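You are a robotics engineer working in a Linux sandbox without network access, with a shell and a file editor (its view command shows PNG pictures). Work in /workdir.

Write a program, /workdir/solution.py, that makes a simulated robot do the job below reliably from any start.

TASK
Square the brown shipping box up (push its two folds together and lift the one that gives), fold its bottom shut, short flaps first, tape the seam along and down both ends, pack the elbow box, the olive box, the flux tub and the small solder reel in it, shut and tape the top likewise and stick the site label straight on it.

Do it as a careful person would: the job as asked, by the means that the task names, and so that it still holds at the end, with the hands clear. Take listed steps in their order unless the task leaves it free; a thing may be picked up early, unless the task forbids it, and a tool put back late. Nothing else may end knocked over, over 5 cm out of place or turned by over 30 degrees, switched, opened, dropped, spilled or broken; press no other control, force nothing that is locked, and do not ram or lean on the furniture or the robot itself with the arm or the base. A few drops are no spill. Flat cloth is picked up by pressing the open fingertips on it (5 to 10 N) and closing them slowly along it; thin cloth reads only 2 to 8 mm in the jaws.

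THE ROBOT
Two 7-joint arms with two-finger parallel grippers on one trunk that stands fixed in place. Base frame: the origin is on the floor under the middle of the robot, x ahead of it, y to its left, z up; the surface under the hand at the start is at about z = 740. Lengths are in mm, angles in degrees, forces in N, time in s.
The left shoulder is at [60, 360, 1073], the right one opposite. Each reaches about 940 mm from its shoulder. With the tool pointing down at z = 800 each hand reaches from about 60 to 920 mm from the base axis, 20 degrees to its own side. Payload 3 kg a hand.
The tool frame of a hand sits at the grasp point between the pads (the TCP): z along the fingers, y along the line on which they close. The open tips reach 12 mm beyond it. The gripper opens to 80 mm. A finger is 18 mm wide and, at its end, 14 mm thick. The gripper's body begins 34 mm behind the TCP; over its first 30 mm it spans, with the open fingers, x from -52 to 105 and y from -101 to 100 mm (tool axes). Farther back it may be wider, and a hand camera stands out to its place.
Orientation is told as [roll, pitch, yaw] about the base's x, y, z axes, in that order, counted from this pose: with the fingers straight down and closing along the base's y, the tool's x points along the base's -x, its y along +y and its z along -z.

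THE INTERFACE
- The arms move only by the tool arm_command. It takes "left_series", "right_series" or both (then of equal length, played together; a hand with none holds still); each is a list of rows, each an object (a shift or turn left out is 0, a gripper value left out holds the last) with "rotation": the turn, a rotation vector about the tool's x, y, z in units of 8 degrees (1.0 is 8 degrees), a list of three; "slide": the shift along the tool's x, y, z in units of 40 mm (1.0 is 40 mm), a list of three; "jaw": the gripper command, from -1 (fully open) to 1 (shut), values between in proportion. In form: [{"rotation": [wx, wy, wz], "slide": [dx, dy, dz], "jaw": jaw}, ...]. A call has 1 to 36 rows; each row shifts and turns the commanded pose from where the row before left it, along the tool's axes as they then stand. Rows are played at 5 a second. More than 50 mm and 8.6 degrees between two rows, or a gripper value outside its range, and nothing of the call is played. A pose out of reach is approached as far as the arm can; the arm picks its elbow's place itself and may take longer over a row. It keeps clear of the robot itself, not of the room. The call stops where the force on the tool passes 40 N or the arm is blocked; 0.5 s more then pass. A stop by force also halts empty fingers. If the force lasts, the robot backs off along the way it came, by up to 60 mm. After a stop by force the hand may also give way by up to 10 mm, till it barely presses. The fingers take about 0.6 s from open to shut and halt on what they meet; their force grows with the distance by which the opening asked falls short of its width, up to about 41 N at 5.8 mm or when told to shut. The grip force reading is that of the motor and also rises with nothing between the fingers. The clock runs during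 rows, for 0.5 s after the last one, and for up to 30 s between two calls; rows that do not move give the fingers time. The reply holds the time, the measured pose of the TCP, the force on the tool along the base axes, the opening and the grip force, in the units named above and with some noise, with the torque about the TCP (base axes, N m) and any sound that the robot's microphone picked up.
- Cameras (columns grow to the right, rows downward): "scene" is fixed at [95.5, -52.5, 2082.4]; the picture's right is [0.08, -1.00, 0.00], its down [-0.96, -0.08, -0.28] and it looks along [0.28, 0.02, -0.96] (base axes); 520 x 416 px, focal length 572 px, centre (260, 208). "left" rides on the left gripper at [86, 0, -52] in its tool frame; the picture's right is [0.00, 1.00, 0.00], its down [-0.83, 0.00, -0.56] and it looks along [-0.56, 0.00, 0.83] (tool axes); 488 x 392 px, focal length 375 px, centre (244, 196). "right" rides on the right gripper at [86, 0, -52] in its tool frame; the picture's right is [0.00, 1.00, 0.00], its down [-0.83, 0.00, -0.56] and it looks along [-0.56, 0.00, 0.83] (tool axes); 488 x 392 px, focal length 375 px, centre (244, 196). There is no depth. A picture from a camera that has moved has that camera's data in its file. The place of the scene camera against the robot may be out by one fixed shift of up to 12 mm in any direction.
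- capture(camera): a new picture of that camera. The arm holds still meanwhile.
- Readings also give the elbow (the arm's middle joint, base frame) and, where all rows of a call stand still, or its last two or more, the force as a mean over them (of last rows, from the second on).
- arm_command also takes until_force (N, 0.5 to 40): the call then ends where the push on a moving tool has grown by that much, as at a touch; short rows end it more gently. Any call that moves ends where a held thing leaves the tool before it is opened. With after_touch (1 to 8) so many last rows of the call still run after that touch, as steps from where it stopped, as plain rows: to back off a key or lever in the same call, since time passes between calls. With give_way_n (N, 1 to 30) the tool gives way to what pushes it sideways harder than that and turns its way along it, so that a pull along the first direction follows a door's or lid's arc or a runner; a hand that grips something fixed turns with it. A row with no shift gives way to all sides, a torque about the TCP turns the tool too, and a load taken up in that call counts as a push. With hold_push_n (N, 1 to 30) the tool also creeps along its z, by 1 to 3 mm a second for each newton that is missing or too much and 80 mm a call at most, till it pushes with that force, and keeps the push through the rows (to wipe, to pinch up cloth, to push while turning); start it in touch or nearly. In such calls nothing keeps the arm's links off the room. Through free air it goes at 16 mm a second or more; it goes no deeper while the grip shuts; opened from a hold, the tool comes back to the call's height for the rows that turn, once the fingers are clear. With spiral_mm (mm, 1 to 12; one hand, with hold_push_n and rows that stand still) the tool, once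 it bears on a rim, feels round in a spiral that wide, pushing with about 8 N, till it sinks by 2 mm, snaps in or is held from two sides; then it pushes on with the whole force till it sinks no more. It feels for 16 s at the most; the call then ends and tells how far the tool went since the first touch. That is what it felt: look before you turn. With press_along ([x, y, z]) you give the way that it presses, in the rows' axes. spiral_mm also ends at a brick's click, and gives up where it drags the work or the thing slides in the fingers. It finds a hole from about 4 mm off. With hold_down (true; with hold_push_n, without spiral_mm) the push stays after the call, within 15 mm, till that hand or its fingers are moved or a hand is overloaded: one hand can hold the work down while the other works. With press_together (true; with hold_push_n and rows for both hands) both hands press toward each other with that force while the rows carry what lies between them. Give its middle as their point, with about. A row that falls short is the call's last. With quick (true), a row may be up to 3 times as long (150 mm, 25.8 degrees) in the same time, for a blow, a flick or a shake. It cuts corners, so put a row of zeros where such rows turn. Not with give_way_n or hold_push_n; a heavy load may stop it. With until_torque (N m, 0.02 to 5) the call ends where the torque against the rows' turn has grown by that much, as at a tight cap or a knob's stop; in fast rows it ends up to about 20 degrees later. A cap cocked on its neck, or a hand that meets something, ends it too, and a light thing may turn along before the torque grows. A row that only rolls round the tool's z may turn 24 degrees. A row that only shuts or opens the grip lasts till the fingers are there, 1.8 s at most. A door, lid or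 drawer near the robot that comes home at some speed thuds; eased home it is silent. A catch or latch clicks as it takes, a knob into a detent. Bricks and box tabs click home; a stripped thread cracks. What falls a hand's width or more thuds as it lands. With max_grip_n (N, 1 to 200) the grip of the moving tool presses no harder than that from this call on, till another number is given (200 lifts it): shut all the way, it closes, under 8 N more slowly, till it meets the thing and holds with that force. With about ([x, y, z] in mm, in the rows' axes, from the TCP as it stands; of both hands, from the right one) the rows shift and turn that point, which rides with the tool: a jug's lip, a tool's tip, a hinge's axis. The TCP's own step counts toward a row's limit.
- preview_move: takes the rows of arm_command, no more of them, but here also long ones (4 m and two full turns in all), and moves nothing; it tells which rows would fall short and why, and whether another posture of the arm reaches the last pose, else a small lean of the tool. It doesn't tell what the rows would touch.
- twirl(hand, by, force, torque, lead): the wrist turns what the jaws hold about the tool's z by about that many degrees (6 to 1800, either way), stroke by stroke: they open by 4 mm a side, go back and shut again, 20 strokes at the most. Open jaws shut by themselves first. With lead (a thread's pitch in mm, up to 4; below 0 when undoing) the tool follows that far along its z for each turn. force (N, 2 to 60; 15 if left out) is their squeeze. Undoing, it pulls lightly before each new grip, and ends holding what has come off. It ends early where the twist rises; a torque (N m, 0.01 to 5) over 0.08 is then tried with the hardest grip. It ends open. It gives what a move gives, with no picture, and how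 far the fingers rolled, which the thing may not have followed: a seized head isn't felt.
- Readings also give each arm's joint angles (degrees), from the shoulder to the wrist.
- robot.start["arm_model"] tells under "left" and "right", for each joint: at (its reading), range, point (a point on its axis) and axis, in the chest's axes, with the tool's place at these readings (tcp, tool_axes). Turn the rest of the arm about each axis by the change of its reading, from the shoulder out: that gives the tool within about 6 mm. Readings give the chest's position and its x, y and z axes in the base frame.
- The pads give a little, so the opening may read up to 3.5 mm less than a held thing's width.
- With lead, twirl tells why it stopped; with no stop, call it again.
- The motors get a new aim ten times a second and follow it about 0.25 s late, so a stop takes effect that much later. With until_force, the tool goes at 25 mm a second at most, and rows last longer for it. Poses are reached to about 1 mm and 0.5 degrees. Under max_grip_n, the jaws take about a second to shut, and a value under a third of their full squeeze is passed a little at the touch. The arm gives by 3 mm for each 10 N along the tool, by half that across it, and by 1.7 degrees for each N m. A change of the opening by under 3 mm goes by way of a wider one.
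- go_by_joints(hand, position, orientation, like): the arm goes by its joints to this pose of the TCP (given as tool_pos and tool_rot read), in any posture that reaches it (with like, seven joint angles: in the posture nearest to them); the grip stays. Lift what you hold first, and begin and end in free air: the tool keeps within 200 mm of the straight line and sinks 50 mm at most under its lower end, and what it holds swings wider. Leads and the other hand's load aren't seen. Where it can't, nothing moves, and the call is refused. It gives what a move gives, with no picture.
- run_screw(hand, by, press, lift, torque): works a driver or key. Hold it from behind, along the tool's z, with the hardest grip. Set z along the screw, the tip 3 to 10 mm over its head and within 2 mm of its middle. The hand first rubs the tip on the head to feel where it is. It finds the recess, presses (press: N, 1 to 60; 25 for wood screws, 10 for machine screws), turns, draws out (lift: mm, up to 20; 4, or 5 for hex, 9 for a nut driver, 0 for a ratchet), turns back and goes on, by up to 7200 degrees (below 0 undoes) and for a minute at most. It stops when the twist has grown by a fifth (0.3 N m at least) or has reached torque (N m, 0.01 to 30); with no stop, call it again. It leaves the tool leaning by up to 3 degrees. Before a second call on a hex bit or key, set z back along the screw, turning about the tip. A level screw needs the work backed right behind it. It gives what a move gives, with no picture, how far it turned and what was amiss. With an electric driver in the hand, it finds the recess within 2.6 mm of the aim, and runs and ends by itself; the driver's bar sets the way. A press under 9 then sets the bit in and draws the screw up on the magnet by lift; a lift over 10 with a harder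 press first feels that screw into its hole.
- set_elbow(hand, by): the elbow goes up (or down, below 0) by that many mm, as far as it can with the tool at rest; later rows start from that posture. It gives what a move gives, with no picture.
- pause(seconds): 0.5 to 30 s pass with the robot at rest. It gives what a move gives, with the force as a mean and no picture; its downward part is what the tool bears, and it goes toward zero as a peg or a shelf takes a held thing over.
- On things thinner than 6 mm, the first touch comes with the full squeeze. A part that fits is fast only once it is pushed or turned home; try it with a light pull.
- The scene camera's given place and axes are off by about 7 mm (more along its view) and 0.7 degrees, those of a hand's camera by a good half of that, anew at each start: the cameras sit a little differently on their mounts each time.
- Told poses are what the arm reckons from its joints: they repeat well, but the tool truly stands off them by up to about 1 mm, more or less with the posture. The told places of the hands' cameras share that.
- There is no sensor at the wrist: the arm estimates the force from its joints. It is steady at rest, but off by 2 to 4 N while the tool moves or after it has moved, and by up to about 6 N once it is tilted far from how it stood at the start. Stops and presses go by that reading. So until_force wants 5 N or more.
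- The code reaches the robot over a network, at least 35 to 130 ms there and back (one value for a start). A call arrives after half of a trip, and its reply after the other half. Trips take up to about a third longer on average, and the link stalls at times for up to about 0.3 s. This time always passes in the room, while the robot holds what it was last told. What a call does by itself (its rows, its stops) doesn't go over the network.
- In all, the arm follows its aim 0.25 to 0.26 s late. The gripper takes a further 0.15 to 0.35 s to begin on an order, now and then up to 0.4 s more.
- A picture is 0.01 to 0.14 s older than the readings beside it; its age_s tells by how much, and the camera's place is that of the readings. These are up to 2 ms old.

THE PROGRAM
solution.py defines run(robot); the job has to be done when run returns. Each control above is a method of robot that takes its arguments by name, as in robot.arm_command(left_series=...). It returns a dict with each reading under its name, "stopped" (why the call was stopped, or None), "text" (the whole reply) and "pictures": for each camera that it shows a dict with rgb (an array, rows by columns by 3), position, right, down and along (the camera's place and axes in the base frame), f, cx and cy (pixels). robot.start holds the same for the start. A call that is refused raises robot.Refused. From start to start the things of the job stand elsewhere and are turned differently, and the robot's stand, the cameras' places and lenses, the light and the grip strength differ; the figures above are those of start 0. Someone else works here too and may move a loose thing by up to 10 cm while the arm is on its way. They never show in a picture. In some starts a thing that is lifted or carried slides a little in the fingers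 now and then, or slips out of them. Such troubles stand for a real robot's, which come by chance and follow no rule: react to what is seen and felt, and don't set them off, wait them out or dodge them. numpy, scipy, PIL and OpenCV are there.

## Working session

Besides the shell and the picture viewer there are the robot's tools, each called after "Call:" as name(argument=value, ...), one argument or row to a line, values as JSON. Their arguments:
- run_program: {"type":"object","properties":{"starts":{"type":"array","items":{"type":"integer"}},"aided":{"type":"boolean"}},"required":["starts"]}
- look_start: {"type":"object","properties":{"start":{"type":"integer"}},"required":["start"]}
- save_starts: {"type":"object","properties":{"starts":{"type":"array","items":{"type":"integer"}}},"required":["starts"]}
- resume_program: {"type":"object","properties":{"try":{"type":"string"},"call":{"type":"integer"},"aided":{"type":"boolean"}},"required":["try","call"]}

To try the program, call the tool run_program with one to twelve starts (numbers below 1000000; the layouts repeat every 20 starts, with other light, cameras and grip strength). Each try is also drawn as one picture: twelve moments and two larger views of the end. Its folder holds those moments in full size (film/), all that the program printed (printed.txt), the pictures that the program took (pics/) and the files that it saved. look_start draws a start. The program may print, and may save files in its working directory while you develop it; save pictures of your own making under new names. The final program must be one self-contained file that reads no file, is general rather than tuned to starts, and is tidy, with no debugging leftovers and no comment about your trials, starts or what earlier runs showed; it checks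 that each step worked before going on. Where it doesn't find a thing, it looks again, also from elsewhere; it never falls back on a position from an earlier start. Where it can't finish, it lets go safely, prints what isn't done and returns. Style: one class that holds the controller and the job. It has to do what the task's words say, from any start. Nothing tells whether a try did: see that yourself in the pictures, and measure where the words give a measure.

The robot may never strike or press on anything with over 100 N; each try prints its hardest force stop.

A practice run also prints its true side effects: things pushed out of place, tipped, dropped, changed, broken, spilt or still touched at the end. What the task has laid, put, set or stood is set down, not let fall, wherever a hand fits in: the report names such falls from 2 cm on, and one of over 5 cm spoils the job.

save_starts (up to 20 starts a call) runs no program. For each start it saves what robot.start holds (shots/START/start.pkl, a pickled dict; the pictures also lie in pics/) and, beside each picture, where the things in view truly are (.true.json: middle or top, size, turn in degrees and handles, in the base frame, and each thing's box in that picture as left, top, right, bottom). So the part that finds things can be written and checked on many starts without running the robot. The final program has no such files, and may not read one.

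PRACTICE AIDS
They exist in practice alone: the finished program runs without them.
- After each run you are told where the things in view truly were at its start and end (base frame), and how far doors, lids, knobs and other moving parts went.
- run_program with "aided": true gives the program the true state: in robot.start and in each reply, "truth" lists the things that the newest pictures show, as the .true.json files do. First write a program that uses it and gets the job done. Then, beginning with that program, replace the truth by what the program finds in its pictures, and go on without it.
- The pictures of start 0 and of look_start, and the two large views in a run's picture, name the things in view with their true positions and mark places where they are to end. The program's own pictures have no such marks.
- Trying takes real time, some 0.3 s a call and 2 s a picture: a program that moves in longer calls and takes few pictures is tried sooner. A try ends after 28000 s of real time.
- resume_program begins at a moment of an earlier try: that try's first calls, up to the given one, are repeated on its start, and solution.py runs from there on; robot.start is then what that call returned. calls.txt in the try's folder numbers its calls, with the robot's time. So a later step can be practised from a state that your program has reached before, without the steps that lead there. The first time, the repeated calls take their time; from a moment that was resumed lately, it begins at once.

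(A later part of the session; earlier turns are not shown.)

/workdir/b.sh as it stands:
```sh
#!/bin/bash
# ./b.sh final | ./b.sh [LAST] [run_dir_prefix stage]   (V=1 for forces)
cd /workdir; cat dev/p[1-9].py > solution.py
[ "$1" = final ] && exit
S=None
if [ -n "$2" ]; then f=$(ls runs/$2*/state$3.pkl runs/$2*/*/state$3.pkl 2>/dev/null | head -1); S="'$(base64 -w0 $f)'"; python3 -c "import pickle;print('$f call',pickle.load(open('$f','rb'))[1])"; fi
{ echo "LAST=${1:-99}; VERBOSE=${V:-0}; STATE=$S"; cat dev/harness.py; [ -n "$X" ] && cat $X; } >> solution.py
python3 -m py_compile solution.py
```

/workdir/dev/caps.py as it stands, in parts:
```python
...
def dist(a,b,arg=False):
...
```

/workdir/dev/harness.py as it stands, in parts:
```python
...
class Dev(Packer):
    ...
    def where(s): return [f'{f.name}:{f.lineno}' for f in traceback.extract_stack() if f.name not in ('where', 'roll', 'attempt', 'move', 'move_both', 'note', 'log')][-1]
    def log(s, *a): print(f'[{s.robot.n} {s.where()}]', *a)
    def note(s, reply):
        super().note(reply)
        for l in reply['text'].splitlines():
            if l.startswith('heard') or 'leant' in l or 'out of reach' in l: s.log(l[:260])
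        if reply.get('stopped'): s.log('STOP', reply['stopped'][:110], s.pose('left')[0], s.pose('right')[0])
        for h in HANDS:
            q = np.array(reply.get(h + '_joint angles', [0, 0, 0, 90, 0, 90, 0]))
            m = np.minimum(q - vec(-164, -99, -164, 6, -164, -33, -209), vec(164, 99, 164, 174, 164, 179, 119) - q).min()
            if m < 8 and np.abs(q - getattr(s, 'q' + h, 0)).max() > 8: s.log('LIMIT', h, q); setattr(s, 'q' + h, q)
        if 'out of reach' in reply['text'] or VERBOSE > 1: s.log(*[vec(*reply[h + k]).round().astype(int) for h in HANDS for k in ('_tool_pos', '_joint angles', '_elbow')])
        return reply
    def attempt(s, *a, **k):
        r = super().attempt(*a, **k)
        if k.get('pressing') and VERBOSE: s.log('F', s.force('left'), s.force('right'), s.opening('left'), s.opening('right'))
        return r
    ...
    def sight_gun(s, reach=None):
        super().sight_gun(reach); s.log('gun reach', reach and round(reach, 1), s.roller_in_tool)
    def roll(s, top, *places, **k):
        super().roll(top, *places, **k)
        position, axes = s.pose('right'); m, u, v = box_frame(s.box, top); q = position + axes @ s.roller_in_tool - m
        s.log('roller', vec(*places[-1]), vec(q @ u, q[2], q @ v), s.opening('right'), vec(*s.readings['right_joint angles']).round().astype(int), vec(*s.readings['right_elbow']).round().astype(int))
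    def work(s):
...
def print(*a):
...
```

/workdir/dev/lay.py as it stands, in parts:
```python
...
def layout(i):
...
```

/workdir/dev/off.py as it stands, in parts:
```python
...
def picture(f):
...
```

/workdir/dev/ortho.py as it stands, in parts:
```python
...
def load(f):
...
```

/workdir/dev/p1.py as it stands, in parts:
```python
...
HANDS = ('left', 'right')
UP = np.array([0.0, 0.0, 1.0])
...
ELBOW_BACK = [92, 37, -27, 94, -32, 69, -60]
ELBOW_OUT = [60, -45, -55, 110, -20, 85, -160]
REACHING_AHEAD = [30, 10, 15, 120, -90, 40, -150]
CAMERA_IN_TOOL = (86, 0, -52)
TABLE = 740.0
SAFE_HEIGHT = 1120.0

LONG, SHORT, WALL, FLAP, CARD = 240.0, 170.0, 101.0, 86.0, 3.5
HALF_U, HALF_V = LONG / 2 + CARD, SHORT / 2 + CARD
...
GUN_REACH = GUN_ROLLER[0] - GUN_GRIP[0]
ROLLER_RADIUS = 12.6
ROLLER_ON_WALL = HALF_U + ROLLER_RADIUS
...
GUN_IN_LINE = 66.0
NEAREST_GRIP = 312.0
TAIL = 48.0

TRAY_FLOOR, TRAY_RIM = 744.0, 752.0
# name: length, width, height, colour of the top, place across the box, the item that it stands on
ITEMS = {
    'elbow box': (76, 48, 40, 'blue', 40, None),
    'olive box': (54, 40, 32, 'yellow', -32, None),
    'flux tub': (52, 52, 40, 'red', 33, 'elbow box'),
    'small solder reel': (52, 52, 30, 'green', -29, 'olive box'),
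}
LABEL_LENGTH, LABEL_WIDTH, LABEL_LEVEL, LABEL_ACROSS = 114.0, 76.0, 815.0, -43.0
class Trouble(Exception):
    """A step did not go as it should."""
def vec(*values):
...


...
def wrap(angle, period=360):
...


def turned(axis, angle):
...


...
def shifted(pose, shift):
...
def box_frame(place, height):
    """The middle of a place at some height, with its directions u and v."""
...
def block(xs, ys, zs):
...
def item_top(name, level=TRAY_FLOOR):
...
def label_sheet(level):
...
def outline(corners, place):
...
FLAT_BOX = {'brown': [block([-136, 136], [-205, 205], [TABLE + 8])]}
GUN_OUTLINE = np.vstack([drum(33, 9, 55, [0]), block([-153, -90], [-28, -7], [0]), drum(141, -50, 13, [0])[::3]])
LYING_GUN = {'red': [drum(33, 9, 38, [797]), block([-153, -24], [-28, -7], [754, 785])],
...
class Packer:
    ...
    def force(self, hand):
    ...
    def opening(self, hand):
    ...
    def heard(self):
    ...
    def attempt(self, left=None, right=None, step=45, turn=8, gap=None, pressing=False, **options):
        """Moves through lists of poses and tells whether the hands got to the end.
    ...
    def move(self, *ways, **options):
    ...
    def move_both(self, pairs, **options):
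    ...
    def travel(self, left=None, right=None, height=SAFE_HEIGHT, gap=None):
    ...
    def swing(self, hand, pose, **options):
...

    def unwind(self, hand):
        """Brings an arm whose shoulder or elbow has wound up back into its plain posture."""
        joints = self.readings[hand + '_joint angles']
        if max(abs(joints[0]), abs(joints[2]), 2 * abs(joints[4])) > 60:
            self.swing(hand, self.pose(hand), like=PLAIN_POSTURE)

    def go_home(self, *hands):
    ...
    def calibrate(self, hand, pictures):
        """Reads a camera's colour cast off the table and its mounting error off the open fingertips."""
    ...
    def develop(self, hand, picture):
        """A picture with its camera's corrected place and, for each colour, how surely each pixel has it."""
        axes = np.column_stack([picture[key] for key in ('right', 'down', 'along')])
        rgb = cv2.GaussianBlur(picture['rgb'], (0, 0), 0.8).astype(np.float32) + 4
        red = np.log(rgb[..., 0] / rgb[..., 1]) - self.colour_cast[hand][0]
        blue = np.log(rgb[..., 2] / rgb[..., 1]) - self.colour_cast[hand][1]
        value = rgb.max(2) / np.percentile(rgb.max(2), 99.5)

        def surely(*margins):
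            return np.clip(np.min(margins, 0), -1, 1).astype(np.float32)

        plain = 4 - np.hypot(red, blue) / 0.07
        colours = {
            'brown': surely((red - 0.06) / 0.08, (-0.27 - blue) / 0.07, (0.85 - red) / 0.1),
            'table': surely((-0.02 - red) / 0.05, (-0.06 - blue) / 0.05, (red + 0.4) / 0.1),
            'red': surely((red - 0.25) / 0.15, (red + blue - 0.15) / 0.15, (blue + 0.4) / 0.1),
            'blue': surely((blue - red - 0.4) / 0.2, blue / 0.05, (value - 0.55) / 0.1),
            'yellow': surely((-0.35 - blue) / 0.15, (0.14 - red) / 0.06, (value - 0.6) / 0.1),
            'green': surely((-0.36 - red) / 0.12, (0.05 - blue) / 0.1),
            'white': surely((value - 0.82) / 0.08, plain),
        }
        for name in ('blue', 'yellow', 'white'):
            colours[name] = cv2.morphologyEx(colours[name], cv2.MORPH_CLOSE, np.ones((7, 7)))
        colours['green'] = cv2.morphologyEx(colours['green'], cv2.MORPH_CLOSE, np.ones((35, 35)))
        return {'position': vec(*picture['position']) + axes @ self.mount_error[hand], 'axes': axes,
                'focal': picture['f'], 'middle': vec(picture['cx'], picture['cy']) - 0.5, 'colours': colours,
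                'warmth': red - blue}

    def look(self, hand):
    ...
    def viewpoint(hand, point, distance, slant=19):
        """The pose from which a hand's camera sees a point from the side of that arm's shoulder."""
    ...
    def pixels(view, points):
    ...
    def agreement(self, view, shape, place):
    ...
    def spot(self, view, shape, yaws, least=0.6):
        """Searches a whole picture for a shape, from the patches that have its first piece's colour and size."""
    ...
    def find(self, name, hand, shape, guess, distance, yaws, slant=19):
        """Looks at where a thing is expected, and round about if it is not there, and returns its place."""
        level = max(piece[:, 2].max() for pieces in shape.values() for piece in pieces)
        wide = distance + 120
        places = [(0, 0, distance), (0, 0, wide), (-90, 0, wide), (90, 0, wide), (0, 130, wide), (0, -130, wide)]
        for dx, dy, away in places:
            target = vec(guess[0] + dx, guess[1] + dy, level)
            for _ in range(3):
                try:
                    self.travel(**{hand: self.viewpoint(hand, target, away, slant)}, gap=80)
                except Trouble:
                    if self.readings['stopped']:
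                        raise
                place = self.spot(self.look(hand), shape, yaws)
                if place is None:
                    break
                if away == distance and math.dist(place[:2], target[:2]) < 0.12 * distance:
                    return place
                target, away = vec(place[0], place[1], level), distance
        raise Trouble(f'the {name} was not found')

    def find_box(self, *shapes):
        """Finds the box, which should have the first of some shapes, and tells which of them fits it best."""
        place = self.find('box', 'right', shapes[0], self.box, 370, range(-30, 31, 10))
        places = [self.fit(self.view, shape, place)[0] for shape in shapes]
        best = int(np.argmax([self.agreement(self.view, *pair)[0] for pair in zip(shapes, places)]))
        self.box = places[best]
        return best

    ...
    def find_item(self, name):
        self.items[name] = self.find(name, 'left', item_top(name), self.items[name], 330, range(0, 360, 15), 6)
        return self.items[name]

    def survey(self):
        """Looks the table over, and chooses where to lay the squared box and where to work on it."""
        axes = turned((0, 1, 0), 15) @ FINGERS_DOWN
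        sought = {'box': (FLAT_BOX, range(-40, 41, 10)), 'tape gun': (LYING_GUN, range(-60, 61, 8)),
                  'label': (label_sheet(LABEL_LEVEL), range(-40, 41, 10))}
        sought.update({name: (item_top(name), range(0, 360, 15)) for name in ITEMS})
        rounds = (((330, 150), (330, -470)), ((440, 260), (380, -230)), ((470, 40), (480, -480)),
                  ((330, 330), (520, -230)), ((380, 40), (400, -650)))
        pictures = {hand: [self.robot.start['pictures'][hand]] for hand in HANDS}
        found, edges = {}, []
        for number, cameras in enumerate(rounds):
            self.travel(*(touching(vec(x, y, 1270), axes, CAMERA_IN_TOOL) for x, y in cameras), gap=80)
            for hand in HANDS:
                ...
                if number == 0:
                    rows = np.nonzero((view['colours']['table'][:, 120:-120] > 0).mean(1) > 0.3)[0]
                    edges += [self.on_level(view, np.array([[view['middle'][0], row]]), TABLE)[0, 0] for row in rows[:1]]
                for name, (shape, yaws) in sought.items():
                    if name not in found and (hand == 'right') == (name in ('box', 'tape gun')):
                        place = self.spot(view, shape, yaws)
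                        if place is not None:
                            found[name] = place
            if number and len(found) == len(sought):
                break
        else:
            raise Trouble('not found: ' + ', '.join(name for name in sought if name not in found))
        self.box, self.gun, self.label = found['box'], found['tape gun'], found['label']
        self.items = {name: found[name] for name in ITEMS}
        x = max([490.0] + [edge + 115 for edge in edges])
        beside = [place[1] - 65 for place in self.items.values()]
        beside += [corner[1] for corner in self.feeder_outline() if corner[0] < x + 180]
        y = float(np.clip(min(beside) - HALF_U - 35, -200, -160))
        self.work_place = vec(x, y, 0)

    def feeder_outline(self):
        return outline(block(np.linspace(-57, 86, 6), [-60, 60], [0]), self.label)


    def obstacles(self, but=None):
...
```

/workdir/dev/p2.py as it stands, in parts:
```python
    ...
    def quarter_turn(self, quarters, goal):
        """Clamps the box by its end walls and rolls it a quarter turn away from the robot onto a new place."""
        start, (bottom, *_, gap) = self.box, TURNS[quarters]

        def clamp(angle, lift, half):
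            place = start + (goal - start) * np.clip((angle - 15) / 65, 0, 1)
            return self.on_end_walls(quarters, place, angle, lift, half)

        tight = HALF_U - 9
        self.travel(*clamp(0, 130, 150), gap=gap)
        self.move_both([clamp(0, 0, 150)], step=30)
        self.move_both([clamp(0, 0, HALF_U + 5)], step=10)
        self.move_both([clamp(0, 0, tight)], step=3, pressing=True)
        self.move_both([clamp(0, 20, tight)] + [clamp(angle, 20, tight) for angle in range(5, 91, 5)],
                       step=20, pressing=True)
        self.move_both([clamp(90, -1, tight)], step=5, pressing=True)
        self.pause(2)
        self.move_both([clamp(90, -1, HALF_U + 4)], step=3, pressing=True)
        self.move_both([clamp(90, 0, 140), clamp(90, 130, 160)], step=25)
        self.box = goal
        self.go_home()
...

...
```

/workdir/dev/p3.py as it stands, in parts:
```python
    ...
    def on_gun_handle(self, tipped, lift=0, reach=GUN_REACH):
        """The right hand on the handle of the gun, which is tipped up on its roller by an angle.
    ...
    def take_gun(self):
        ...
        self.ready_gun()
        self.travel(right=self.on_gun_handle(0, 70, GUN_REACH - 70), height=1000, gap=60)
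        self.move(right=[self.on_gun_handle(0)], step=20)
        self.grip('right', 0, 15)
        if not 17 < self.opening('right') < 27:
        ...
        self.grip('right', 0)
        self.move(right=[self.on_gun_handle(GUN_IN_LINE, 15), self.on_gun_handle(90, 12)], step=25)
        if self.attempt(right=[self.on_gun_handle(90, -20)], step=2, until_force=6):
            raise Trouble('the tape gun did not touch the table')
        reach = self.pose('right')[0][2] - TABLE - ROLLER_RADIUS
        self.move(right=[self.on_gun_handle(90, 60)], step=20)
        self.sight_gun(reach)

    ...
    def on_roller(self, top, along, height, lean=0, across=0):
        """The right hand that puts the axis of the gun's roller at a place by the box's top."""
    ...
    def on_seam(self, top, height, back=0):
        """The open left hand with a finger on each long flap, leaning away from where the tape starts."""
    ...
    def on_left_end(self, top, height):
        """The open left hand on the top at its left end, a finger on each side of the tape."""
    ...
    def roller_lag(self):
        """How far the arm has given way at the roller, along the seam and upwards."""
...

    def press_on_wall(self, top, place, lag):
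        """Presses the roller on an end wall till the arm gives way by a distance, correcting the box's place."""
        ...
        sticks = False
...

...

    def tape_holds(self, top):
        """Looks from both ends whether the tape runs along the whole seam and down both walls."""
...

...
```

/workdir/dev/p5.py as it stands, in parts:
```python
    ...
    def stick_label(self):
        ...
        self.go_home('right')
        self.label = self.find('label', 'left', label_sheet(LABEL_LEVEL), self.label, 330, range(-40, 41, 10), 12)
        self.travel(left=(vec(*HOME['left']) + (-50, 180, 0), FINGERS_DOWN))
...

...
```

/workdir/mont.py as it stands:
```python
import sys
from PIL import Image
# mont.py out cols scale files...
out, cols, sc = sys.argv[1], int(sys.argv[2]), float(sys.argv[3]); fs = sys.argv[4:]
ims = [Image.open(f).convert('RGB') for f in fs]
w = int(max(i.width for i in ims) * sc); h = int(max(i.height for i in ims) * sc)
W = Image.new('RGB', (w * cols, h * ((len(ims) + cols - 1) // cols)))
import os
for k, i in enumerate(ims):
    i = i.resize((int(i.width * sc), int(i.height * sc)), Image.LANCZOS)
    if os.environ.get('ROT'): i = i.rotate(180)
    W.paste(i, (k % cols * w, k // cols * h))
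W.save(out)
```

Call:
run_program(
  starts=[19,18],
  aided=true,
)

```text
start 19: the program ran to its end; ended at 19 s after 14 calls; force stops 0; side effects: none; picture: runs/071_start19/film.png
truly, at the start (base frame, mm): elbow box middle [485.0, 100.0, 764.0], turned -179.0 degrees; brown shipping box inside top [481.0, -181.0, 828.0], turned -114.0 degrees; olive box middle [386.0, 188.0, 760.0], turned -179.0 degrees; flux tub middle [385.0, 98.0, 764.0], turned -179.0 degrees; small solder reel middle [488.0, 190.0, 759.0], turned -179.0 degrees; site label middle [635.0, 61.0, 815.0], turned -110.0 degrees; label feeder middle [659.0, 53.0, 777.0], turned -110.0 degrees; brown shipping box back top flap middle [539.0, -393.0, 752.0], turned to 0.0 degrees (shut 90.0, open 0.0); brown shipping box back wall middle [453.0, -355.0, 752.0], turned to 178.0 degrees (shut 90.0, open 0.0); brown shipping box front top flap middle [608.0, -237.0, 742.0], turned to 0.0 degrees (shut 90.0, open 0.0); brown shipping box left top flap middle [618.0, -204.0, 749.0], turned to 0.0 degrees (shut 90.0, open 0.0); brown shipping box left wall middle [536.0, -167.0, 749.0], turned to 2.0 degrees (shut 90.0, open 0.0); brown shipping box back bottom flap middle [367.0, -317.0, 752.0], turned to 0.0 degrees (shut 90.0, open 0.0); order tray middle [439.0, 144.0, 746.0], turned -179.0 degrees; red tape gun middle [553.0, -529.0, 769.0], turned -10.0 degrees; brown shipping box front bottom flap middle [436.0, -161.0, 742.0], turned to 0.0 degrees (shut 90.0, open 0.0)
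truly, at the end (base frame, mm): brown shipping box middle [522.0, -199.0, 742.0], turned -114.0 degrees; elbow box middle [485.0, 100.0, 764.0], turned -179.0 degrees; brown shipping box inside top [481.0, -181.0, 828.0], turned -114.0 degrees; olive box middle [386.0, 188.0, 760.0], turned -179.0 degrees; flux tub middle [385.0, 98.0, 764.0], turned -179.0 degrees; small solder reel middle [488.0, 190.0, 759.0], turned -179.0 degrees; site label middle [635.0, 61.0, 815.0], turned -110.0 degrees; order tray middle [439.0, 144.0, 746.0], turned -179.0 degrees; brown shipping box back top flap middle [539.0, -393.0, 752.0], turned to 0.0 degrees (shut 90.0, open 0.0); brown shipping box back wall middle [453.0, -355.0, 752.0], turned to 178.0 degrees (shut 90.0, open 0.0); label feeder middle [659.0, 53.0, 777.0], turned -110.0 degrees; brown shipping box front top flap middle [608.0, -237.0, 742.0], turned to 0.0 degrees (shut 90.0, open 0.0); brown shipping box left top flap middle [618.0, -204.0, 749.0], turned to 0.0 degrees (shut 90.0, open 0.0); brown shipping box left wall middle [536.0, -167.0, 749.0], turned to 2.0 degrees (shut 90.0, open 0.0); brown shipping box back bottom flap middle [367.0, -317.0, 752.0], turned to 0.0 degrees (shut 90.0, open 0.0); red tape gun middle [553.0, -529.0, 769.0], turned -10.0 degrees
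truly, parts that move: brown shipping box back top flap turns from 90 (shut) to 0 (open) degrees: 0 at the start, 0 to 0 on the way, 0 at the end; brown shipping box back wall turns from 90 (shut) to 0 (open) degrees: 178 at the start, 178 to 178 on the way, 178 at the end; brown shipping box front top flap turns from 90 (shut) to 0 (open) degrees: 0 at the start, 0 to 0 on the way, 0 at the end; brown shipping box left top flap turns from 90 (shut) to 0 (open) degrees: 0 at the start, 0 to 0 on the way, 0 at the end; brown shipping box left wall turns from 90 (shut) to 0 (open) degrees: 2 at the start, 2 to 2 on the way, 2 at the end; brown shipping box back bottom flap turns from 90 (shut) to 0 (open) degrees: 0 at the start, 0 to 0 on the way, 0 at the end; brown shipping box front bottom flap turns from 90 (shut) to 0 (open) degrees: 0 at the start, 0 to 0 on the way, 0 at the end; brown shipping box left bottom flap turns from 90 (shut) to 0 (open) degrees: 0 at the start, 0 to 0 on the way, 0 at the end
DONE

start 18: the program ran to its end; ended at 18 s after 14 calls; force stops 0; side effects: none; picture: runs/071_start18/film.png
truly, at the start (base frame, mm): elbow box middle [500.0, 263.0, 764.0], turned -157.0 degrees; brown shipping box inside top [475.0, -47.0, 828.0], turned -75.0 degrees; olive box middle [375.0, 308.0, 760.0], turned -157.0 degrees; flux tub middle [407.0, 224.0, 764.0], turned -157.0 degrees; small solder reel middle [470.0, 348.0, 759.0], turned -157.0 degrees; site label middle [671.0, 218.0, 815.0], turned -86.0 degrees; brown shipping box back wall middle [561.0, -200.0, 752.0], turned to 178.0 degrees (shut 90.0, open 0.0); brown shipping box back top flap middle [652.0, -177.0, 752.0], turned to 0.0 degrees (shut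 90.0, open 0.0); brown shipping box back bottom flap middle [471.0, -224.0, 752.0], turned to 0.0 degrees (shut 90.0, open 0.0); brown shipping box front top flap middle [609.0, -12.0, 742.0], turned to 0.0 degrees (shut 90.0, open 0.0); brown shipping box left wall middle [510.0, -2.0, 749.0], turned to 2.0 degrees (shut 90.0, open 0.0); order tray middle [441.0, 287.0, 746.0], turned -157.0 degrees; brown shipping box left top flap middle [597.0, 21.0, 749.0], turned to 0.0 degrees (shut 90.0, open 0.0); brown shipping box front bottom flap middle [428.0, -59.0, 742.0], turned to 0.0 degrees (shut 90.0, open 0.0); brown shipping box left bottom flap middle [423.0, -24.0, 749.0], turned to 0.0 degrees (shut 90.0, open 0.0); red tape gun middle [584.0, -458.0, 769.0], turned 17.0 degrees
truly, at the end (base frame, mm): brown shipping box middle [519.0, -36.0, 742.0], turned -75.0 degrees; elbow box middle [500.0, 263.0, 764.0], turned -157.0 degrees; brown shipping box inside top [475.0, -47.0, 828.0], turned -75.0 degrees; olive box middle [375.0, 308.0, 760.0], turned -157.0 degrees; flux tub middle [407.0, 224.0, 764.0], turned -157.0 degrees; small solder reel middle [470.0, 348.0, 759.0], turned -157.0 degrees; site label middle [671.0, 218.0, 815.0], turned -86.0 degrees; order tray middle [441.0, 287.0, 746.0], turned -157.0 degrees; brown shipping box back wall middle [561.0, -200.0, 752.0], turned to 178.0 degrees (shut 90.0, open 0.0); brown shipping box back top flap middle [652.0, -177.0, 752.0], turned to 0.0 degrees (shut 90.0, open 0.0); brown shipping box back bottom flap middle [471.0, -224.0, 752.0], turned to 0.0 degrees (shut 90.0, open 0.0); brown shipping box front top flap middle [609.0, -12.0, 742.0], turned to 0.0 degrees (shut 90.0, open 0.0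); brown shipping box left wall middle [510.0, -2.0, 749.0], turned to 2.0 degrees (shut 90.0, open 0.0); brown shipping box left top flap middle [597.0, 21.0, 749.0], turned to 0.0 degrees (shut 90.0, open 0.0); label feeder middle [697.0, 220.0, 777.0], turned -86.0 degrees; brown shipping box front bottom flap middle [428.0, -59.0, 742.0], turned to 0.0 degrees (shut 90.0, open 0.0)
truly, parts that move: brown shipping box back wall turns from 90 (shut) to 0 (open) degrees: 178 at the start, 178 to 178 on the way, 178 at the end; brown shipping box back top flap turns from 90 (shut) to 0 (open) degrees: 0 at the start, 0 to 0 on the way, 0 at the end; brown shipping box back bottom flap turns from 90 (shut) to 0 (open) degrees: 0 at the start, 0 to 0 on the way, 0 at the end; brown shipping box front top flap turns from 90 (shut) to 0 (open) degrees: 0 at the start, 0 to 0 on the way, 0 at the end; brown shipping box left wall turns from 90 (shut) to 0 (open) degrees: 2 at the start, 2 to 2 on the way, 2 at the end; brown shipping box left top flap turns from 90 (shut) to 0 (open) degrees: 0 at the start, 0 to 0 on the way, 0 at the end; brown shipping box front bottom flap turns from 90 (shut) to 0 (open) degrees: 0 at the start, 0 to 0 on the way, 0 at the end; brown shipping box left bottom flap turns from 90 (shut) to 0 (open) degrees: 0 at the start, 0 to 0 on the way, 0 at the end
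DONE
```

```bash
cd /workdir && python3 mont.py /tmp/m.png 3 0.8 $(ls runs/071_start19/pics/*left.png | tail -6) $(ls runs/071_start18/pics/*left.png | tail -6)
```

```text
(no output)
```

View /tmp/m.png

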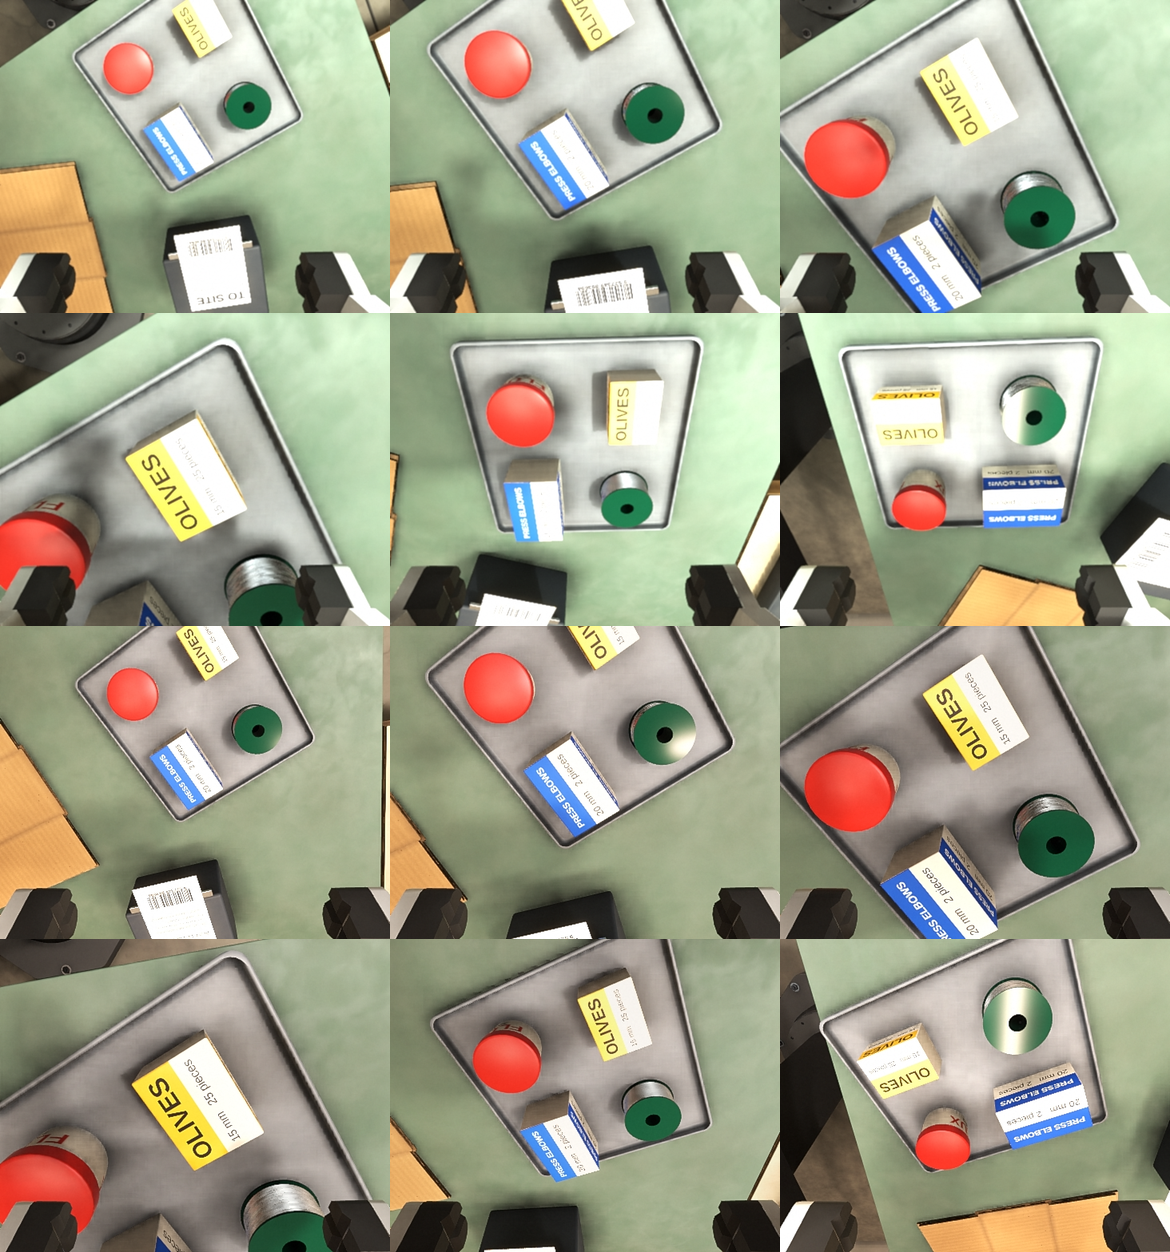

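```bash
cd /workdir && cat > dev/v21.py <<'E'
exec(open('/workdir/dev/lay.py').read())
for d in sorted(glob.glob('runs/069_start*')+glob.glob('runs/070_start19')+glob.glob('runs/071_start*')):
    i=int(d.split('start')[1]); s=layout(i%20)
    fs=sorted(glob.glob(d+'/pics/*left.png'))[:8]; P=[picture(f) for f in fs]
    for k in range(1,len(P)):
        if P[k]['position'][2]<1200 and '071' not in d: continue
        if P[k]['position'][2]>1200: s.calibrate('left',P[:k+1])
        V=s.develop('left',P[k]); out=''
        for n in list(ITEMS)+['label']:
            t=s.label if n=='label' else s.items.get(n)
            if t is None: out+=' |'+'?'.center(20); continue
            sh=label_sheet(LABEL_LEVEL) if n=='label' else item_top(n)
            px=s.pixels(V,np.vstack(sum(sh.values(),[]))@turned(UP,t[2]).T+vec(*t[:2],0))
            inside=px.min()>0 and px[:,1].max()<390 and px[:,0].max()<486
            p=s.spot(V,sh,range(-40,41,10) if n=='label' else range(0,360,15))
            if p is None: out+=' |'+('MISS' if inside else '').center(20)
            else: out+=' |%5.1f %5.1f %3.0f %4.2f'%(*(p-t)[:2],wrap(p[2]-t[2],180) if 'box' in n or n=='label' else 0,np.divide(*s.agreement(V,sh,p)))
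        print('%2d %d %4d'%(i,k,P[k]['position'][2]),out)
E
python3 - <<'E'
p=open('/workdir/dev/p1.py').read()
p=p.replace("surely((blue - red - 0.4) / 0.2, blue / 0.05, (value - 0.55) / 0.1)","surely((blue - red - 0.25) / 0.12, blue / 0.05, (value - 0.6) / 0.1)")
p=p.replace("surely((-0.35 - blue) / 0.15, (0.14 - red) / 0.06, (value - 0.6) / 0.1)","surely((-0.2 - blue) / 0.1, (0.14 - red) / 0.06, (red + 0.11) / 0.04, (value - 0.7) / 0.1)")
p=p.replace("surely((value - 0.82) / 0.08, plain)","surely((value - 0.85) / 0.12, plain)")
open('/workdir/dev/p1.py','w').write(p)
E
python3 dev/v21.py
```

```text
 0 1 1269  |  1.1   1.3   1 0.94 |  0.8   1.2   1 0.88 | -0.4  -1.4   0 0.86 |  0.8  -0.5   0 0.92 |  2.7   0.4  -0 0.92
 0 2 1269  |                     |  0.6   0.5  -0 0.88 |  1.1  -0.5   0 0.92 |                     |  1.7  -0.5  -1 0.92
 1 1 1269  |  0.2   2.0   0 0.92 |  0.6   0.5   1 0.82 | -3.1   1.6   0 1.00 |  1.1  -1.2   0 0.66 |        MISS        
 1 2 1269  |  1.4  -0.1   0 0.93 |  1.5  -0.7   0 0.84 | -0.1   0.3   0 1.00 |        MISS         |        MISS        
 1 3 1269  | -1.5  -0.6   0 0.92 | -1.2  -1.7   0 0.82 | -2.6  -1.7   0 1.00 | -2.1  -3.1   0 0.84 |  1.5   0.4   1 0.88
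14 1 1269  |  1.2   6.8  -0 0.94 | -1.2   5.4   0 0.86 | -0.7   3.7   0 0.99 |        MISS         |  0.8   4.5  -1 0.83
14 2 1269  |  0.4   7.0   0 0.97 | -1.8   5.7   1 0.93 |  0.1   4.9   0 0.99 |                     | -0.0   5.2  -0 0.92
14 3 1269  |                     |                     |  0.5   6.1   0 0.99 |                     |  1.1   6.0  -1 0.86
14 4 1270  |  0.5   6.1  -1 0.95 | -2.2   5.8  -1 0.88 | -2.2   5.2   0 1.00 | -0.4   5.8   0 0.88 | -0.6   5.0  -1 0.83
17 1 1269  | -2.9  -0.2  -1 0.89 | -2.2  -1.2  -1 0.88 | -2.9   0.1   0 1.00 | -1.0  -0.5   0 0.62 | -2.1  -0.6  -1 0.89
17 2 1270  |                     | -3.2  -0.0  -1 0.88 |                     |        MISS         | -3.9  -0.9  -0 0.91
18 1 1269  |  0.1  -2.6  -0 0.93 |  2.5  -3.0  -3 0.84 |  0.3  -3.3   0 0.87 |        MISS         |  1.5  -1.7   0 0.94
18 2 1268  |  0.2  -1.7   0 0.90 |                     |  1.4  -2.0   0 0.96 |  0.2  -3.4   0 0.87 |  1.2  -1.9   1 0.93
18 3 1270  |  0.5  -2.6  -1 0.89 |                     |                     |                     |  0.8  -2.1   0 0.88
18 4 1270  |  2.3  -0.7   0 0.90 |  3.6  -0.4  -1 0.87 |  2.4   0.2   0 0.99 |  2.0  -0.8   0 0.84 |  2.5  -0.6   0 0.91
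18 5 1269  |  1.2  -2.3  -0 0.88 |  4.3  -2.3  -1 0.89 |  3.0  -3.3   0 0.96 |                     |  1.5  -1.5   1 0.91
 3 1 1269  |  1.8   2.1   0 0.89 |  0.9   1.5   0 0.89 |  0.0   0.2   0 0.91 |  0.8   1.8   0 0.84 |  1.6   1.4   0 0.81
 3 2 1269  |  1.9   2.0   0 0.87 |  0.3   1.2   0 0.89 |  1.6   1.1   0 0.95 |        MISS         |  1.7   1.0   0 0.65
 4 1 1269  | -1.3  -2.3  -0 0.92 | -1.8  -3.8   1 0.84 | -5.4  -2.4   0 0.99 | -2.9  -2.8   0 0.88 |                    
 4 2 1269  | -1.7  -3.0   0 0.90 | -1.9  -4.1   0 0.88 | -2.6  -2.2   0 1.00 |        MISS         |  0.2  -4.5  -0 0.88
 6 1 1269  | -1.1  -2.0  -1 0.93 | -1.2  -1.5  -2 0.91 | -2.6  -2.2   0 1.00 |         ?           |  0.1  -2.8   1 0.94
 6 2 1269  | -1.5  -2.1  -1 0.93 | -2.6  -2.7  -1 0.94 | -1.4  -2.0   0 1.00 |         ?           | -0.5  -3.9   0 0.94
19 1 1270  | -0.9  -3.1   1 0.98 |        MISS         | -1.8  -3.9   0 0.67 | -2.7  -3.4   0 0.81 | -0.6  -2.0   0 0.98
19 2 1268  | -0.2  -3.0   1 0.97 |                     |                     |        MISS         |-209.8 235.3  20 1.00
19 3 1270  | -0.9  -1.7   0 0.98 |                     |                     | -1.5  -3.0   0 0.75 | -1.4  -1.2   0 0.98
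19 4 1269  | -0.8  -3.0   1 0.93 | -0.7  -4.2   1 0.66 | -1.2  -0.7   0 1.00 | -0.6  -2.2   0 0.77 |  0.3  -2.4   0 0.70
19 5 1269  | -1.3  -3.1   1 0.99 | -2.4  -8.8   1 0.60 |        MISS         |        MISS         | -1.4  -1.7   1 0.98
18 1 1269  | -0.2  -2.7   0 0.93 |  1.8  -2.7  -1 0.85 |  0.3  -3.7   0 0.87 |        MISS         |  1.5  -1.7   1 0.93
18 2 1107  | -0.3  -0.6  -1 0.92 |                     |  0.2  -0.3   0 0.99 | -0.7  -1.8   0 0.82 |                    
18 3 1028  | -1.3  -0.2  -1 0.92 |                     |  0.0   0.2   0 0.99 |        MISS         |                    
18 4  958  |                     |  0.2   0.8  -1 0.90 | -0.8   1.2   0 1.00 | -1.3  -1.2   0 0.97 |                    
18 5  911  |                     | -0.8   1.4  -0 0.91 |                     |                     |                    
18 6  994  | -0.7  -0.6  -1 0.94 |  0.1   0.0  -1 0.92 | -3.1   0.8   0 0.99 | -0.8  -1.4   0 0.96 |                    
18 7  994  | -1.7   0.8  -0 0.93 | -0.2   0.9  -1 0.93 |  0.4   6.8   0 0.99 |        MISS         |                    
19 1 1270  | -1.3  -2.8   1 0.97 |        MISS         | -1.5  -3.5   0 0.69 | -2.4  -2.6   0 0.82 | -0.4  -1.8   0 0.98
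19 2 1107  | -1.2  -0.6   1 0.96 |                     | -0.9  -1.2   0 0.89 | -2.5  -1.3   0 0.88 |        MISS        
19 3 1028  | -0.8   0.3   1 0.96 |                     | -0.6  -0.5   0 0.92 | -2.0  -0.3   0 0.90 |                    
19 4  959  |                     | -0.7  -0.4   1 0.96 | -0.6   0.7   0 1.00 | -1.4   0.5   0 0.93 |                    
19 5  910  |                     | -0.6   0.7   1 0.96 |                     |                     |                    
19 6  994  | -0.4  -0.1   1 0.96 | -1.4  -3.2  -1 0.75 | -3.2   0.1   0 0.99 | -1.2  -0.9   0 0.93 |                    
19 7  995  | -0.9   2.1   1 0.94 | -0.6   0.5   2 0.67 |  0.7   5.3   0 0.99 |        MISS         |                    
```

```bash
cd /workdir && python3 - <<'E'
import json
th={t['name']:t for c in ['scene','left'] for t in json.load(open(f'shots/0/pics/000_{c}.true.json'))['things']}
print(th['label feeder'],th['site label'])
p=open('dev/p1.py').read()
def rep(a,b):
    global p
    assert p.count(a)==1,(p.count(a),a); p=p.replace(a,b)
rep("REACHING_AHEAD =","""ELBOW_WIDE = [70, -55, -100, 135, -70, 55, -150]
CLAMPING = {'left': [-40, 45, 75, 135, 125, 35, -80], 'right': [-30, 10, 0, 145, 75, 90, -45]}
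REACHING_AHEAD =""")
rep("TAIL = 48.0\n","TAIL = 48.0\nEND_LEAN = -74.0\n")
rep("GUN_OUTLINE =","""LABEL_ON_FEEDER = {**label_sheet(LABEL_LEVEL), 'dark': [block([62, 80], [-50, 50], [812])]
                   + [block([-15, 62], [side * 43, side * 54], [812]) for side in (1, -1)]}
GUN_OUTLINE =""")
rep("""            'white': surely(""","""            'dark': surely((0.55 - value) / 0.1, plain),
            'white': surely(""")
rep("""    def unwind(self, hand):""","""    def reach(self, hand, pose, posture):
        \"\"\"Takes a hand to a pose in free air, if it can with its arm in a certain posture.\"\"\"
        try:
            self.swing(hand, pose, like=posture)
        except Trouble:
            self.travel(**{hand: pose})

    def unwind(self, hand):""")
a=p.index("        level = max(piece[:, 2].max() for pieces in shape.values()"); b=p.index("    def find_box(")
p=p[:a]+'''        target = vec(guess[0], guess[1], max(piece[:, 2].max() for pieces in shape.values() for piece in pieces))
        for _ in range(4):
            for ahead, aside, farther in VIEWS:
                pose = self.viewpoint(hand, target + vec(ahead, aside, 0), distance + farther, slant)
                try:
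                    self.travel(**{hand: pose}, height=min(SAFE_HEIGHT, pose[0][2] + 80), gap=80)
                except Trouble:
                    if self.readings['stopped']:
                        raise
                place = self.spot(self.look(hand), shape, yaws)
                if place is not None and math.dist(place[:2], target[:2]) > 0.12 * distance:
                    target[:2] = place[:2]
                    break
                if place is not None and not farther:
                    return place
            else:
                break
        raise Trouble(f'the {name} was not found')

'''+p[b:]
rep("CAMERA_IN_TOOL = (86, 0, -52)\n","""CAMERA_IN_TOOL = (86, 0, -52)
# Where to look from, in turn: so far ahead of, to the left of and farther from where a thing is expected.
VIEWS = ((0, 0, 0), (0, 0, 120), (-60, 0, 0), (60, 0, 0), (0, 60, 0), (0, -60, 0),
         (-110, 0, 120), (110, 0, 120), (0, 150, 120), (0, -150, 120))
""")
rep("self.items[name], 330, range(0, 360, 15), 6)","self.items[name], 280, range(0, 360, 15), 6)")
rep("'label': (label_sheet(LABEL_LEVEL), range(-40, 41, 10))}","'label': (LABEL_ON_FEEDER, range(-40, 41, 10))}")
rep("""            if number and len(found) == len(sought):
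                break
        else:
            raise Trouble('not found: ' + ', '.join(name for name in sought if name not in found))
        self.box, self.gun, self.label = found['box'], found['tape gun'], found['label']
        self.items = {name: found[name] for name in ITEMS}
""","""            if number and len(found) > 3 and all(name in found or name in ITEMS for name in sought):
                break
        else:
            raise Trouble('not found: ' + ', '.join(name for name in sought if name not in found))
        self.box, self.gun, self.label = found['box'], found['tape gun'], found['label']
        among_items = np.mean([found[name] for name in ITEMS if name in found], 0)
        self.items = {name: found.get(name, among_items) for name in ITEMS}
        for name in ITEMS:
            if name not in found:
                self.find_item(name)
""")
rep("        return outline(block(np.linspace(-57, 86, 6), [-60, 60], [0]), self.label)\n\n","        return outline(block(np.linspace(-57, 86, 6), [-60, 60], [0]), self.label)\n")
open('dev/p1.py','w').write(p)

p=open('dev/p2.py').read()
rep("""        self.travel(*clamp(0, 130, 150), gap=gap)
        self.move_both([clamp(0, 0, 150)], step=30)
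""","""        for hand, pose in zip(HANDS, clamp(0, 220, 170)):
            self.reach(hand, pose, CLAMPING[hand])
        self.move_both([clamp(0, 100, 150), clamp(0, 0, 150)], step=30, gap=gap)
""")
open('dev/p2.py','w').write(p)

p=open('dev/p3.py').read()
rep("""        self.travel(right=self.on_gun_handle(0, 70, GUN_REACH - 70), height=1000, gap=60)
        self.move(right=[self.on_gun_handle(0)], step=20)
""","""        self.reach('right', self.on_gun_handle(0, 260, GUN_REACH - 70), ELBOW_WIDE)
        self.move(right=[self.on_gun_handle(0, 70, GUN_REACH - 70)], gap=60)
        self.move(right=[self.on_gun_handle(0)], step=20)
""")
rep("""        self.move(right=[self.on_gun_handle(GUN_IN_LINE, 15), self.on_gun_handle(90, 12)], step=25)
        if self.attempt(right=[self.on_gun_handle(90, -20)], step=2, until_force=6):
            raise Trouble('the tape gun did not touch the table')
        reach = self.pose('right')[0][2] - TABLE - ROLLER_RADIUS
        self.move(right=[self.on_gun_handle(90, 60)], step=20)
""","""        upright = shifted(self.on_gun_handle(90), -110 * box_frame(self.gun, 0)[2])
        self.move(right=[self.on_gun_handle(GUN_IN_LINE, 15), shifted(upright, UP * 12)], step=25)
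        if self.attempt(right=[shifted(upright, -UP * 20)], step=2, until_force=6):
            raise Trouble('the tape gun did not touch the table')
        reach = self.pose('right')[0][2] - TABLE - ROLLER_RADIUS
        self.move(right=[shifted(upright, UP * 60)], step=20)
""")
a=p.index("    def press_on_wall"); b=p.index("    def tape_holds")
p=p[:a]+'''    def start_tape(self, top):
        """Presses the tape on the left wall and rolls it up onto the top, while the left hand holds the flaps shut."""
        wall = -ROLLER_ON_WALL
        self.roll(top, (wall - 15, 0), (wall - 10, -TAIL), step=25)
        free, sticks = self.opening('right'), False
        for _ in range(4):
            self.roll(top, (wall + 18, -TAIL), step=4, pressing=True)
            missing = 12 + self.roller_lag()[0]
            sticks = sticks or 'rip' in self.heard()
            if missing < (2 if sticks else 0.7) or (missing < 4 and self.opening('right') > free + 0.6):
                break
            self.box = self.box + box_frame(self.box, 0)[1] * min(1.5 * missing, 8)
        else:
            raise Trouble('the box gives way to the tape gun')
        self.roll(top, (wall + 18, -4), step=6, pressing=True)
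        for height in (11, 14, 17):
            self.roll(top, (wall + 19, height - 5), (wall + 23, height), step=4, pressing=True)
            if self.roller_lag()[0] > -4:
                break
        else:
            raise Trouble('the tape gun does not get onto the top')
        self.roll(top, (wall + 28, height - 3), (wall + 38, height - 7, -3), step=4, pressing=True)

    def end_tape(self, top):
        """Rolls the tape over the right edge and down the wall, and cuts it by raising the gun's handle.

        The gun lies nearly level, so that its push runs along it and does not prise the fingers open.
        """
        wall = ROLLER_ON_WALL
        self.roll(top, (105, 0, END_LEAN), step=10, turn=4, pressing=True)
        for beyond in (2, 8, 14):
            self.roll(top, (wall + beyond, 2, END_LEAN), (wall + beyond, -2, END_LEAN), step=6, pressing=True)
            if self.roller_lag()[1] < -1:
                break
        free = self.opening('right')
        for depth in np.arange(3, 20, 2):
            self.roll(top, (wall - depth, -2, END_LEAN), step=3, pressing=True)
            if self.opening('right') > free + 0.3:
                break
        self.roll(top, (wall - depth, 14 - TAIL, END_LEAN), step=6, pressing=True)
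        self.roll(top, (wall - depth - 3, 2 - TAIL, -41), step=6, turn=3, pressing=True)
        self.roll(top, (wall + 65, -TAIL, -37), step=10, pressing=True)

    def run_tape(self, top):
        """Rolls the tape up the left wall, along the seam and down the right wall, and cuts it there."""
        ready = self.on_roller(top, 350, 110, 0, 25)
        self.move(right=[(np.append((self.pose('right')[0][:2] + ready[0][:2]) / 2, 1230), self.aim['right'][1]), ready])
        self.travel(left=self.on_seam(top, 70, 110), height=top + 130, gap=80)
        self.swing('left', self.on_seam(top, 70, 110), like=ELBOW_BACK)
        self.move([self.on_seam(top, 45, 110)])
        self.roll(top, (220, 85, -20, 25), (-ROLLER_ON_WALL - 25, 85, -20, 25), (-ROLLER_ON_WALL - 25, 40))
        self.move([self.on_seam(top, 70, 60), self.on_seam(top, 70)], step=30)
        self.move([self.on_seam(top, 20), self.on_seam(top, -8)], step=10)
        self.start_tape(top)
        self.move([self.on_seam(top, 25), self.on_seam(top, 25, 110)], step=20)
        self.roll(top, (0, 5, -10), (60, 4, -25), step=10, pressing=True)
        self.move([self.on_seam(top, 60, 150), shifted(self.on_left_end(top, 60), vec(-100, 60, 0)),
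                   self.on_left_end(top, 30)])
        self.move([self.on_left_end(top, -6)], step=10)
        self.end_tape(top)
        self.roll(top, (ROLLER_ON_WALL + 120, 20, -20))
        self.move([self.on_left_end(top, 40)], step=20)
        self.go_home('left')

'''+p[b:]
open('dev/p3.py','w').write(p)
p=open('dev/p5.py').read()
rep("self.find('label', 'left', label_sheet(LABEL_LEVEL), self.label","self.find('label', 'left', LABEL_ON_FEEDER, self.label")
open('dev/p5.py','w').write(p)
p=open('dev/harness.py').read()
rep("super().sight_gun(reach); s.log('gun reach', reach and round(reach, 1), s.roller_in_tool)","super().sight_gun(reach); s.log('gun reach', reach and round(reach, 1), s.roller_in_tool, 'grip', s.readings['right_finger_force'])")
rep("s.log('roller', vec(*places[-1]), vec(q @ u, q[2], q @ v), s.opening('right'), vec(*s.readings['right_joint angles']).round().astype(int), vec(*s.readings['right_elbow']).round().astype(int))","s.log('roller', vec(*places[-1]), vec(q @ u, q[2], q @ v), s.opening('right'), s.force('right'), s.force('left'), s.heard()[7:])")
rep("if l.startswith('heard') or 'leant'","if (l.startswith('heard') and 'rip' not in l) or 'leant'")
rep("if k.get('pressing') and VERBOSE:","if k.get('pressing') and VERBOSE and 'tape' not in s.where():")
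open('dev/harness.py','w').write(p)
E
sed -i "s/sh=label_sheet(LABEL_LEVEL) if/sh=LABEL_ON_FEEDER if/" dev/v21.py; python3 dev/v21.py | cut -d'|' -f1,6 | paste - - - ; V=1 ./b.sh 5 070_start17 5
```

```text
{'name': 'label feeder', 'centre': [615.0, 53.0, 777.0], 'size': [120.0, 118.0, 75.0], 'yaw': -108.0, 'tilt': 0, 'foot_top_z': [740.0, 815.0], 'box': [0, 77, 143, 219]} {'name': 'site label', 'centre': [590.0, 61.0, 815.0], 'size': [76.0, 114.0, 0.0], 'yaw': -108.0, 'tilt': 0, 'foot_top_z': [814.0, 816.0], 'box': [11, 61, 106, 196]}
 0 1 1269  |  3.2  -0.1   0 0.91	 0 2 1269  |  2.2  -0.6  -0 0.94	 1 1 1269  |                    
 1 2 1269  |        MISS        	 1 3 1269  |  2.0   0.3   1 0.91	14 1 1269  |  1.1   4.6  -1 0.87
14 2 1269  |  0.2   5.1   0 0.90	14 3 1269  |  1.1   6.2  -0 0.89	14 4 1270  |  0.2   4.9  -1 0.88
17 1 1269  | -2.1  -1.1  -0 0.92	17 2 1270  | -3.3  -0.8  -0 0.92	18 1 1269  |  2.4  -1.8   0 0.80
18 2 1268  |  1.7  -1.9   1 0.88	18 3 1270  |  1.4  -2.3   1 0.85	18 4 1270  |  3.6  -0.4   0 0.89
18 5 1269  |  2.0  -1.1   1 0.89	 3 1 1269  |  2.2   2.0  -0 0.86	 3 2 1269  |  0.7   1.3   0 0.74
 4 1 1269  |                    	 4 2 1269  |  0.5  -4.9  -1 0.78	 6 1 1269  |  0.6  -2.9   0 0.87
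 6 2 1269  | -0.4  -3.8   0 0.95	19 1 1270  |  0.2  -2.3   1 0.79	19 2 1268  |  0.6  -2.9   0 0.95
19 3 1270  | -1.1  -1.4   1 0.79	19 4 1269  |  0.3  -2.5   0 0.71	19 5 1269  | -0.9  -1.9   0 0.72
18 1 1269  |  2.2  -1.5   0 0.79	18 2 1107  |                    	18 3 1028  |                    
18 4  958  |                    	18 5  911  |                    	18 6  994  |                    
18 7  994  |                    	19 1 1270  |  0.6  -1.7   1 0.79	19 2 1107  |                    
19 3 1028  |                    	19 4  959  |                    	19 5  910  |                    
19 6  994  |                    	19 7  995  |                    	
runs/070_start17/state5.pkl call 64
```

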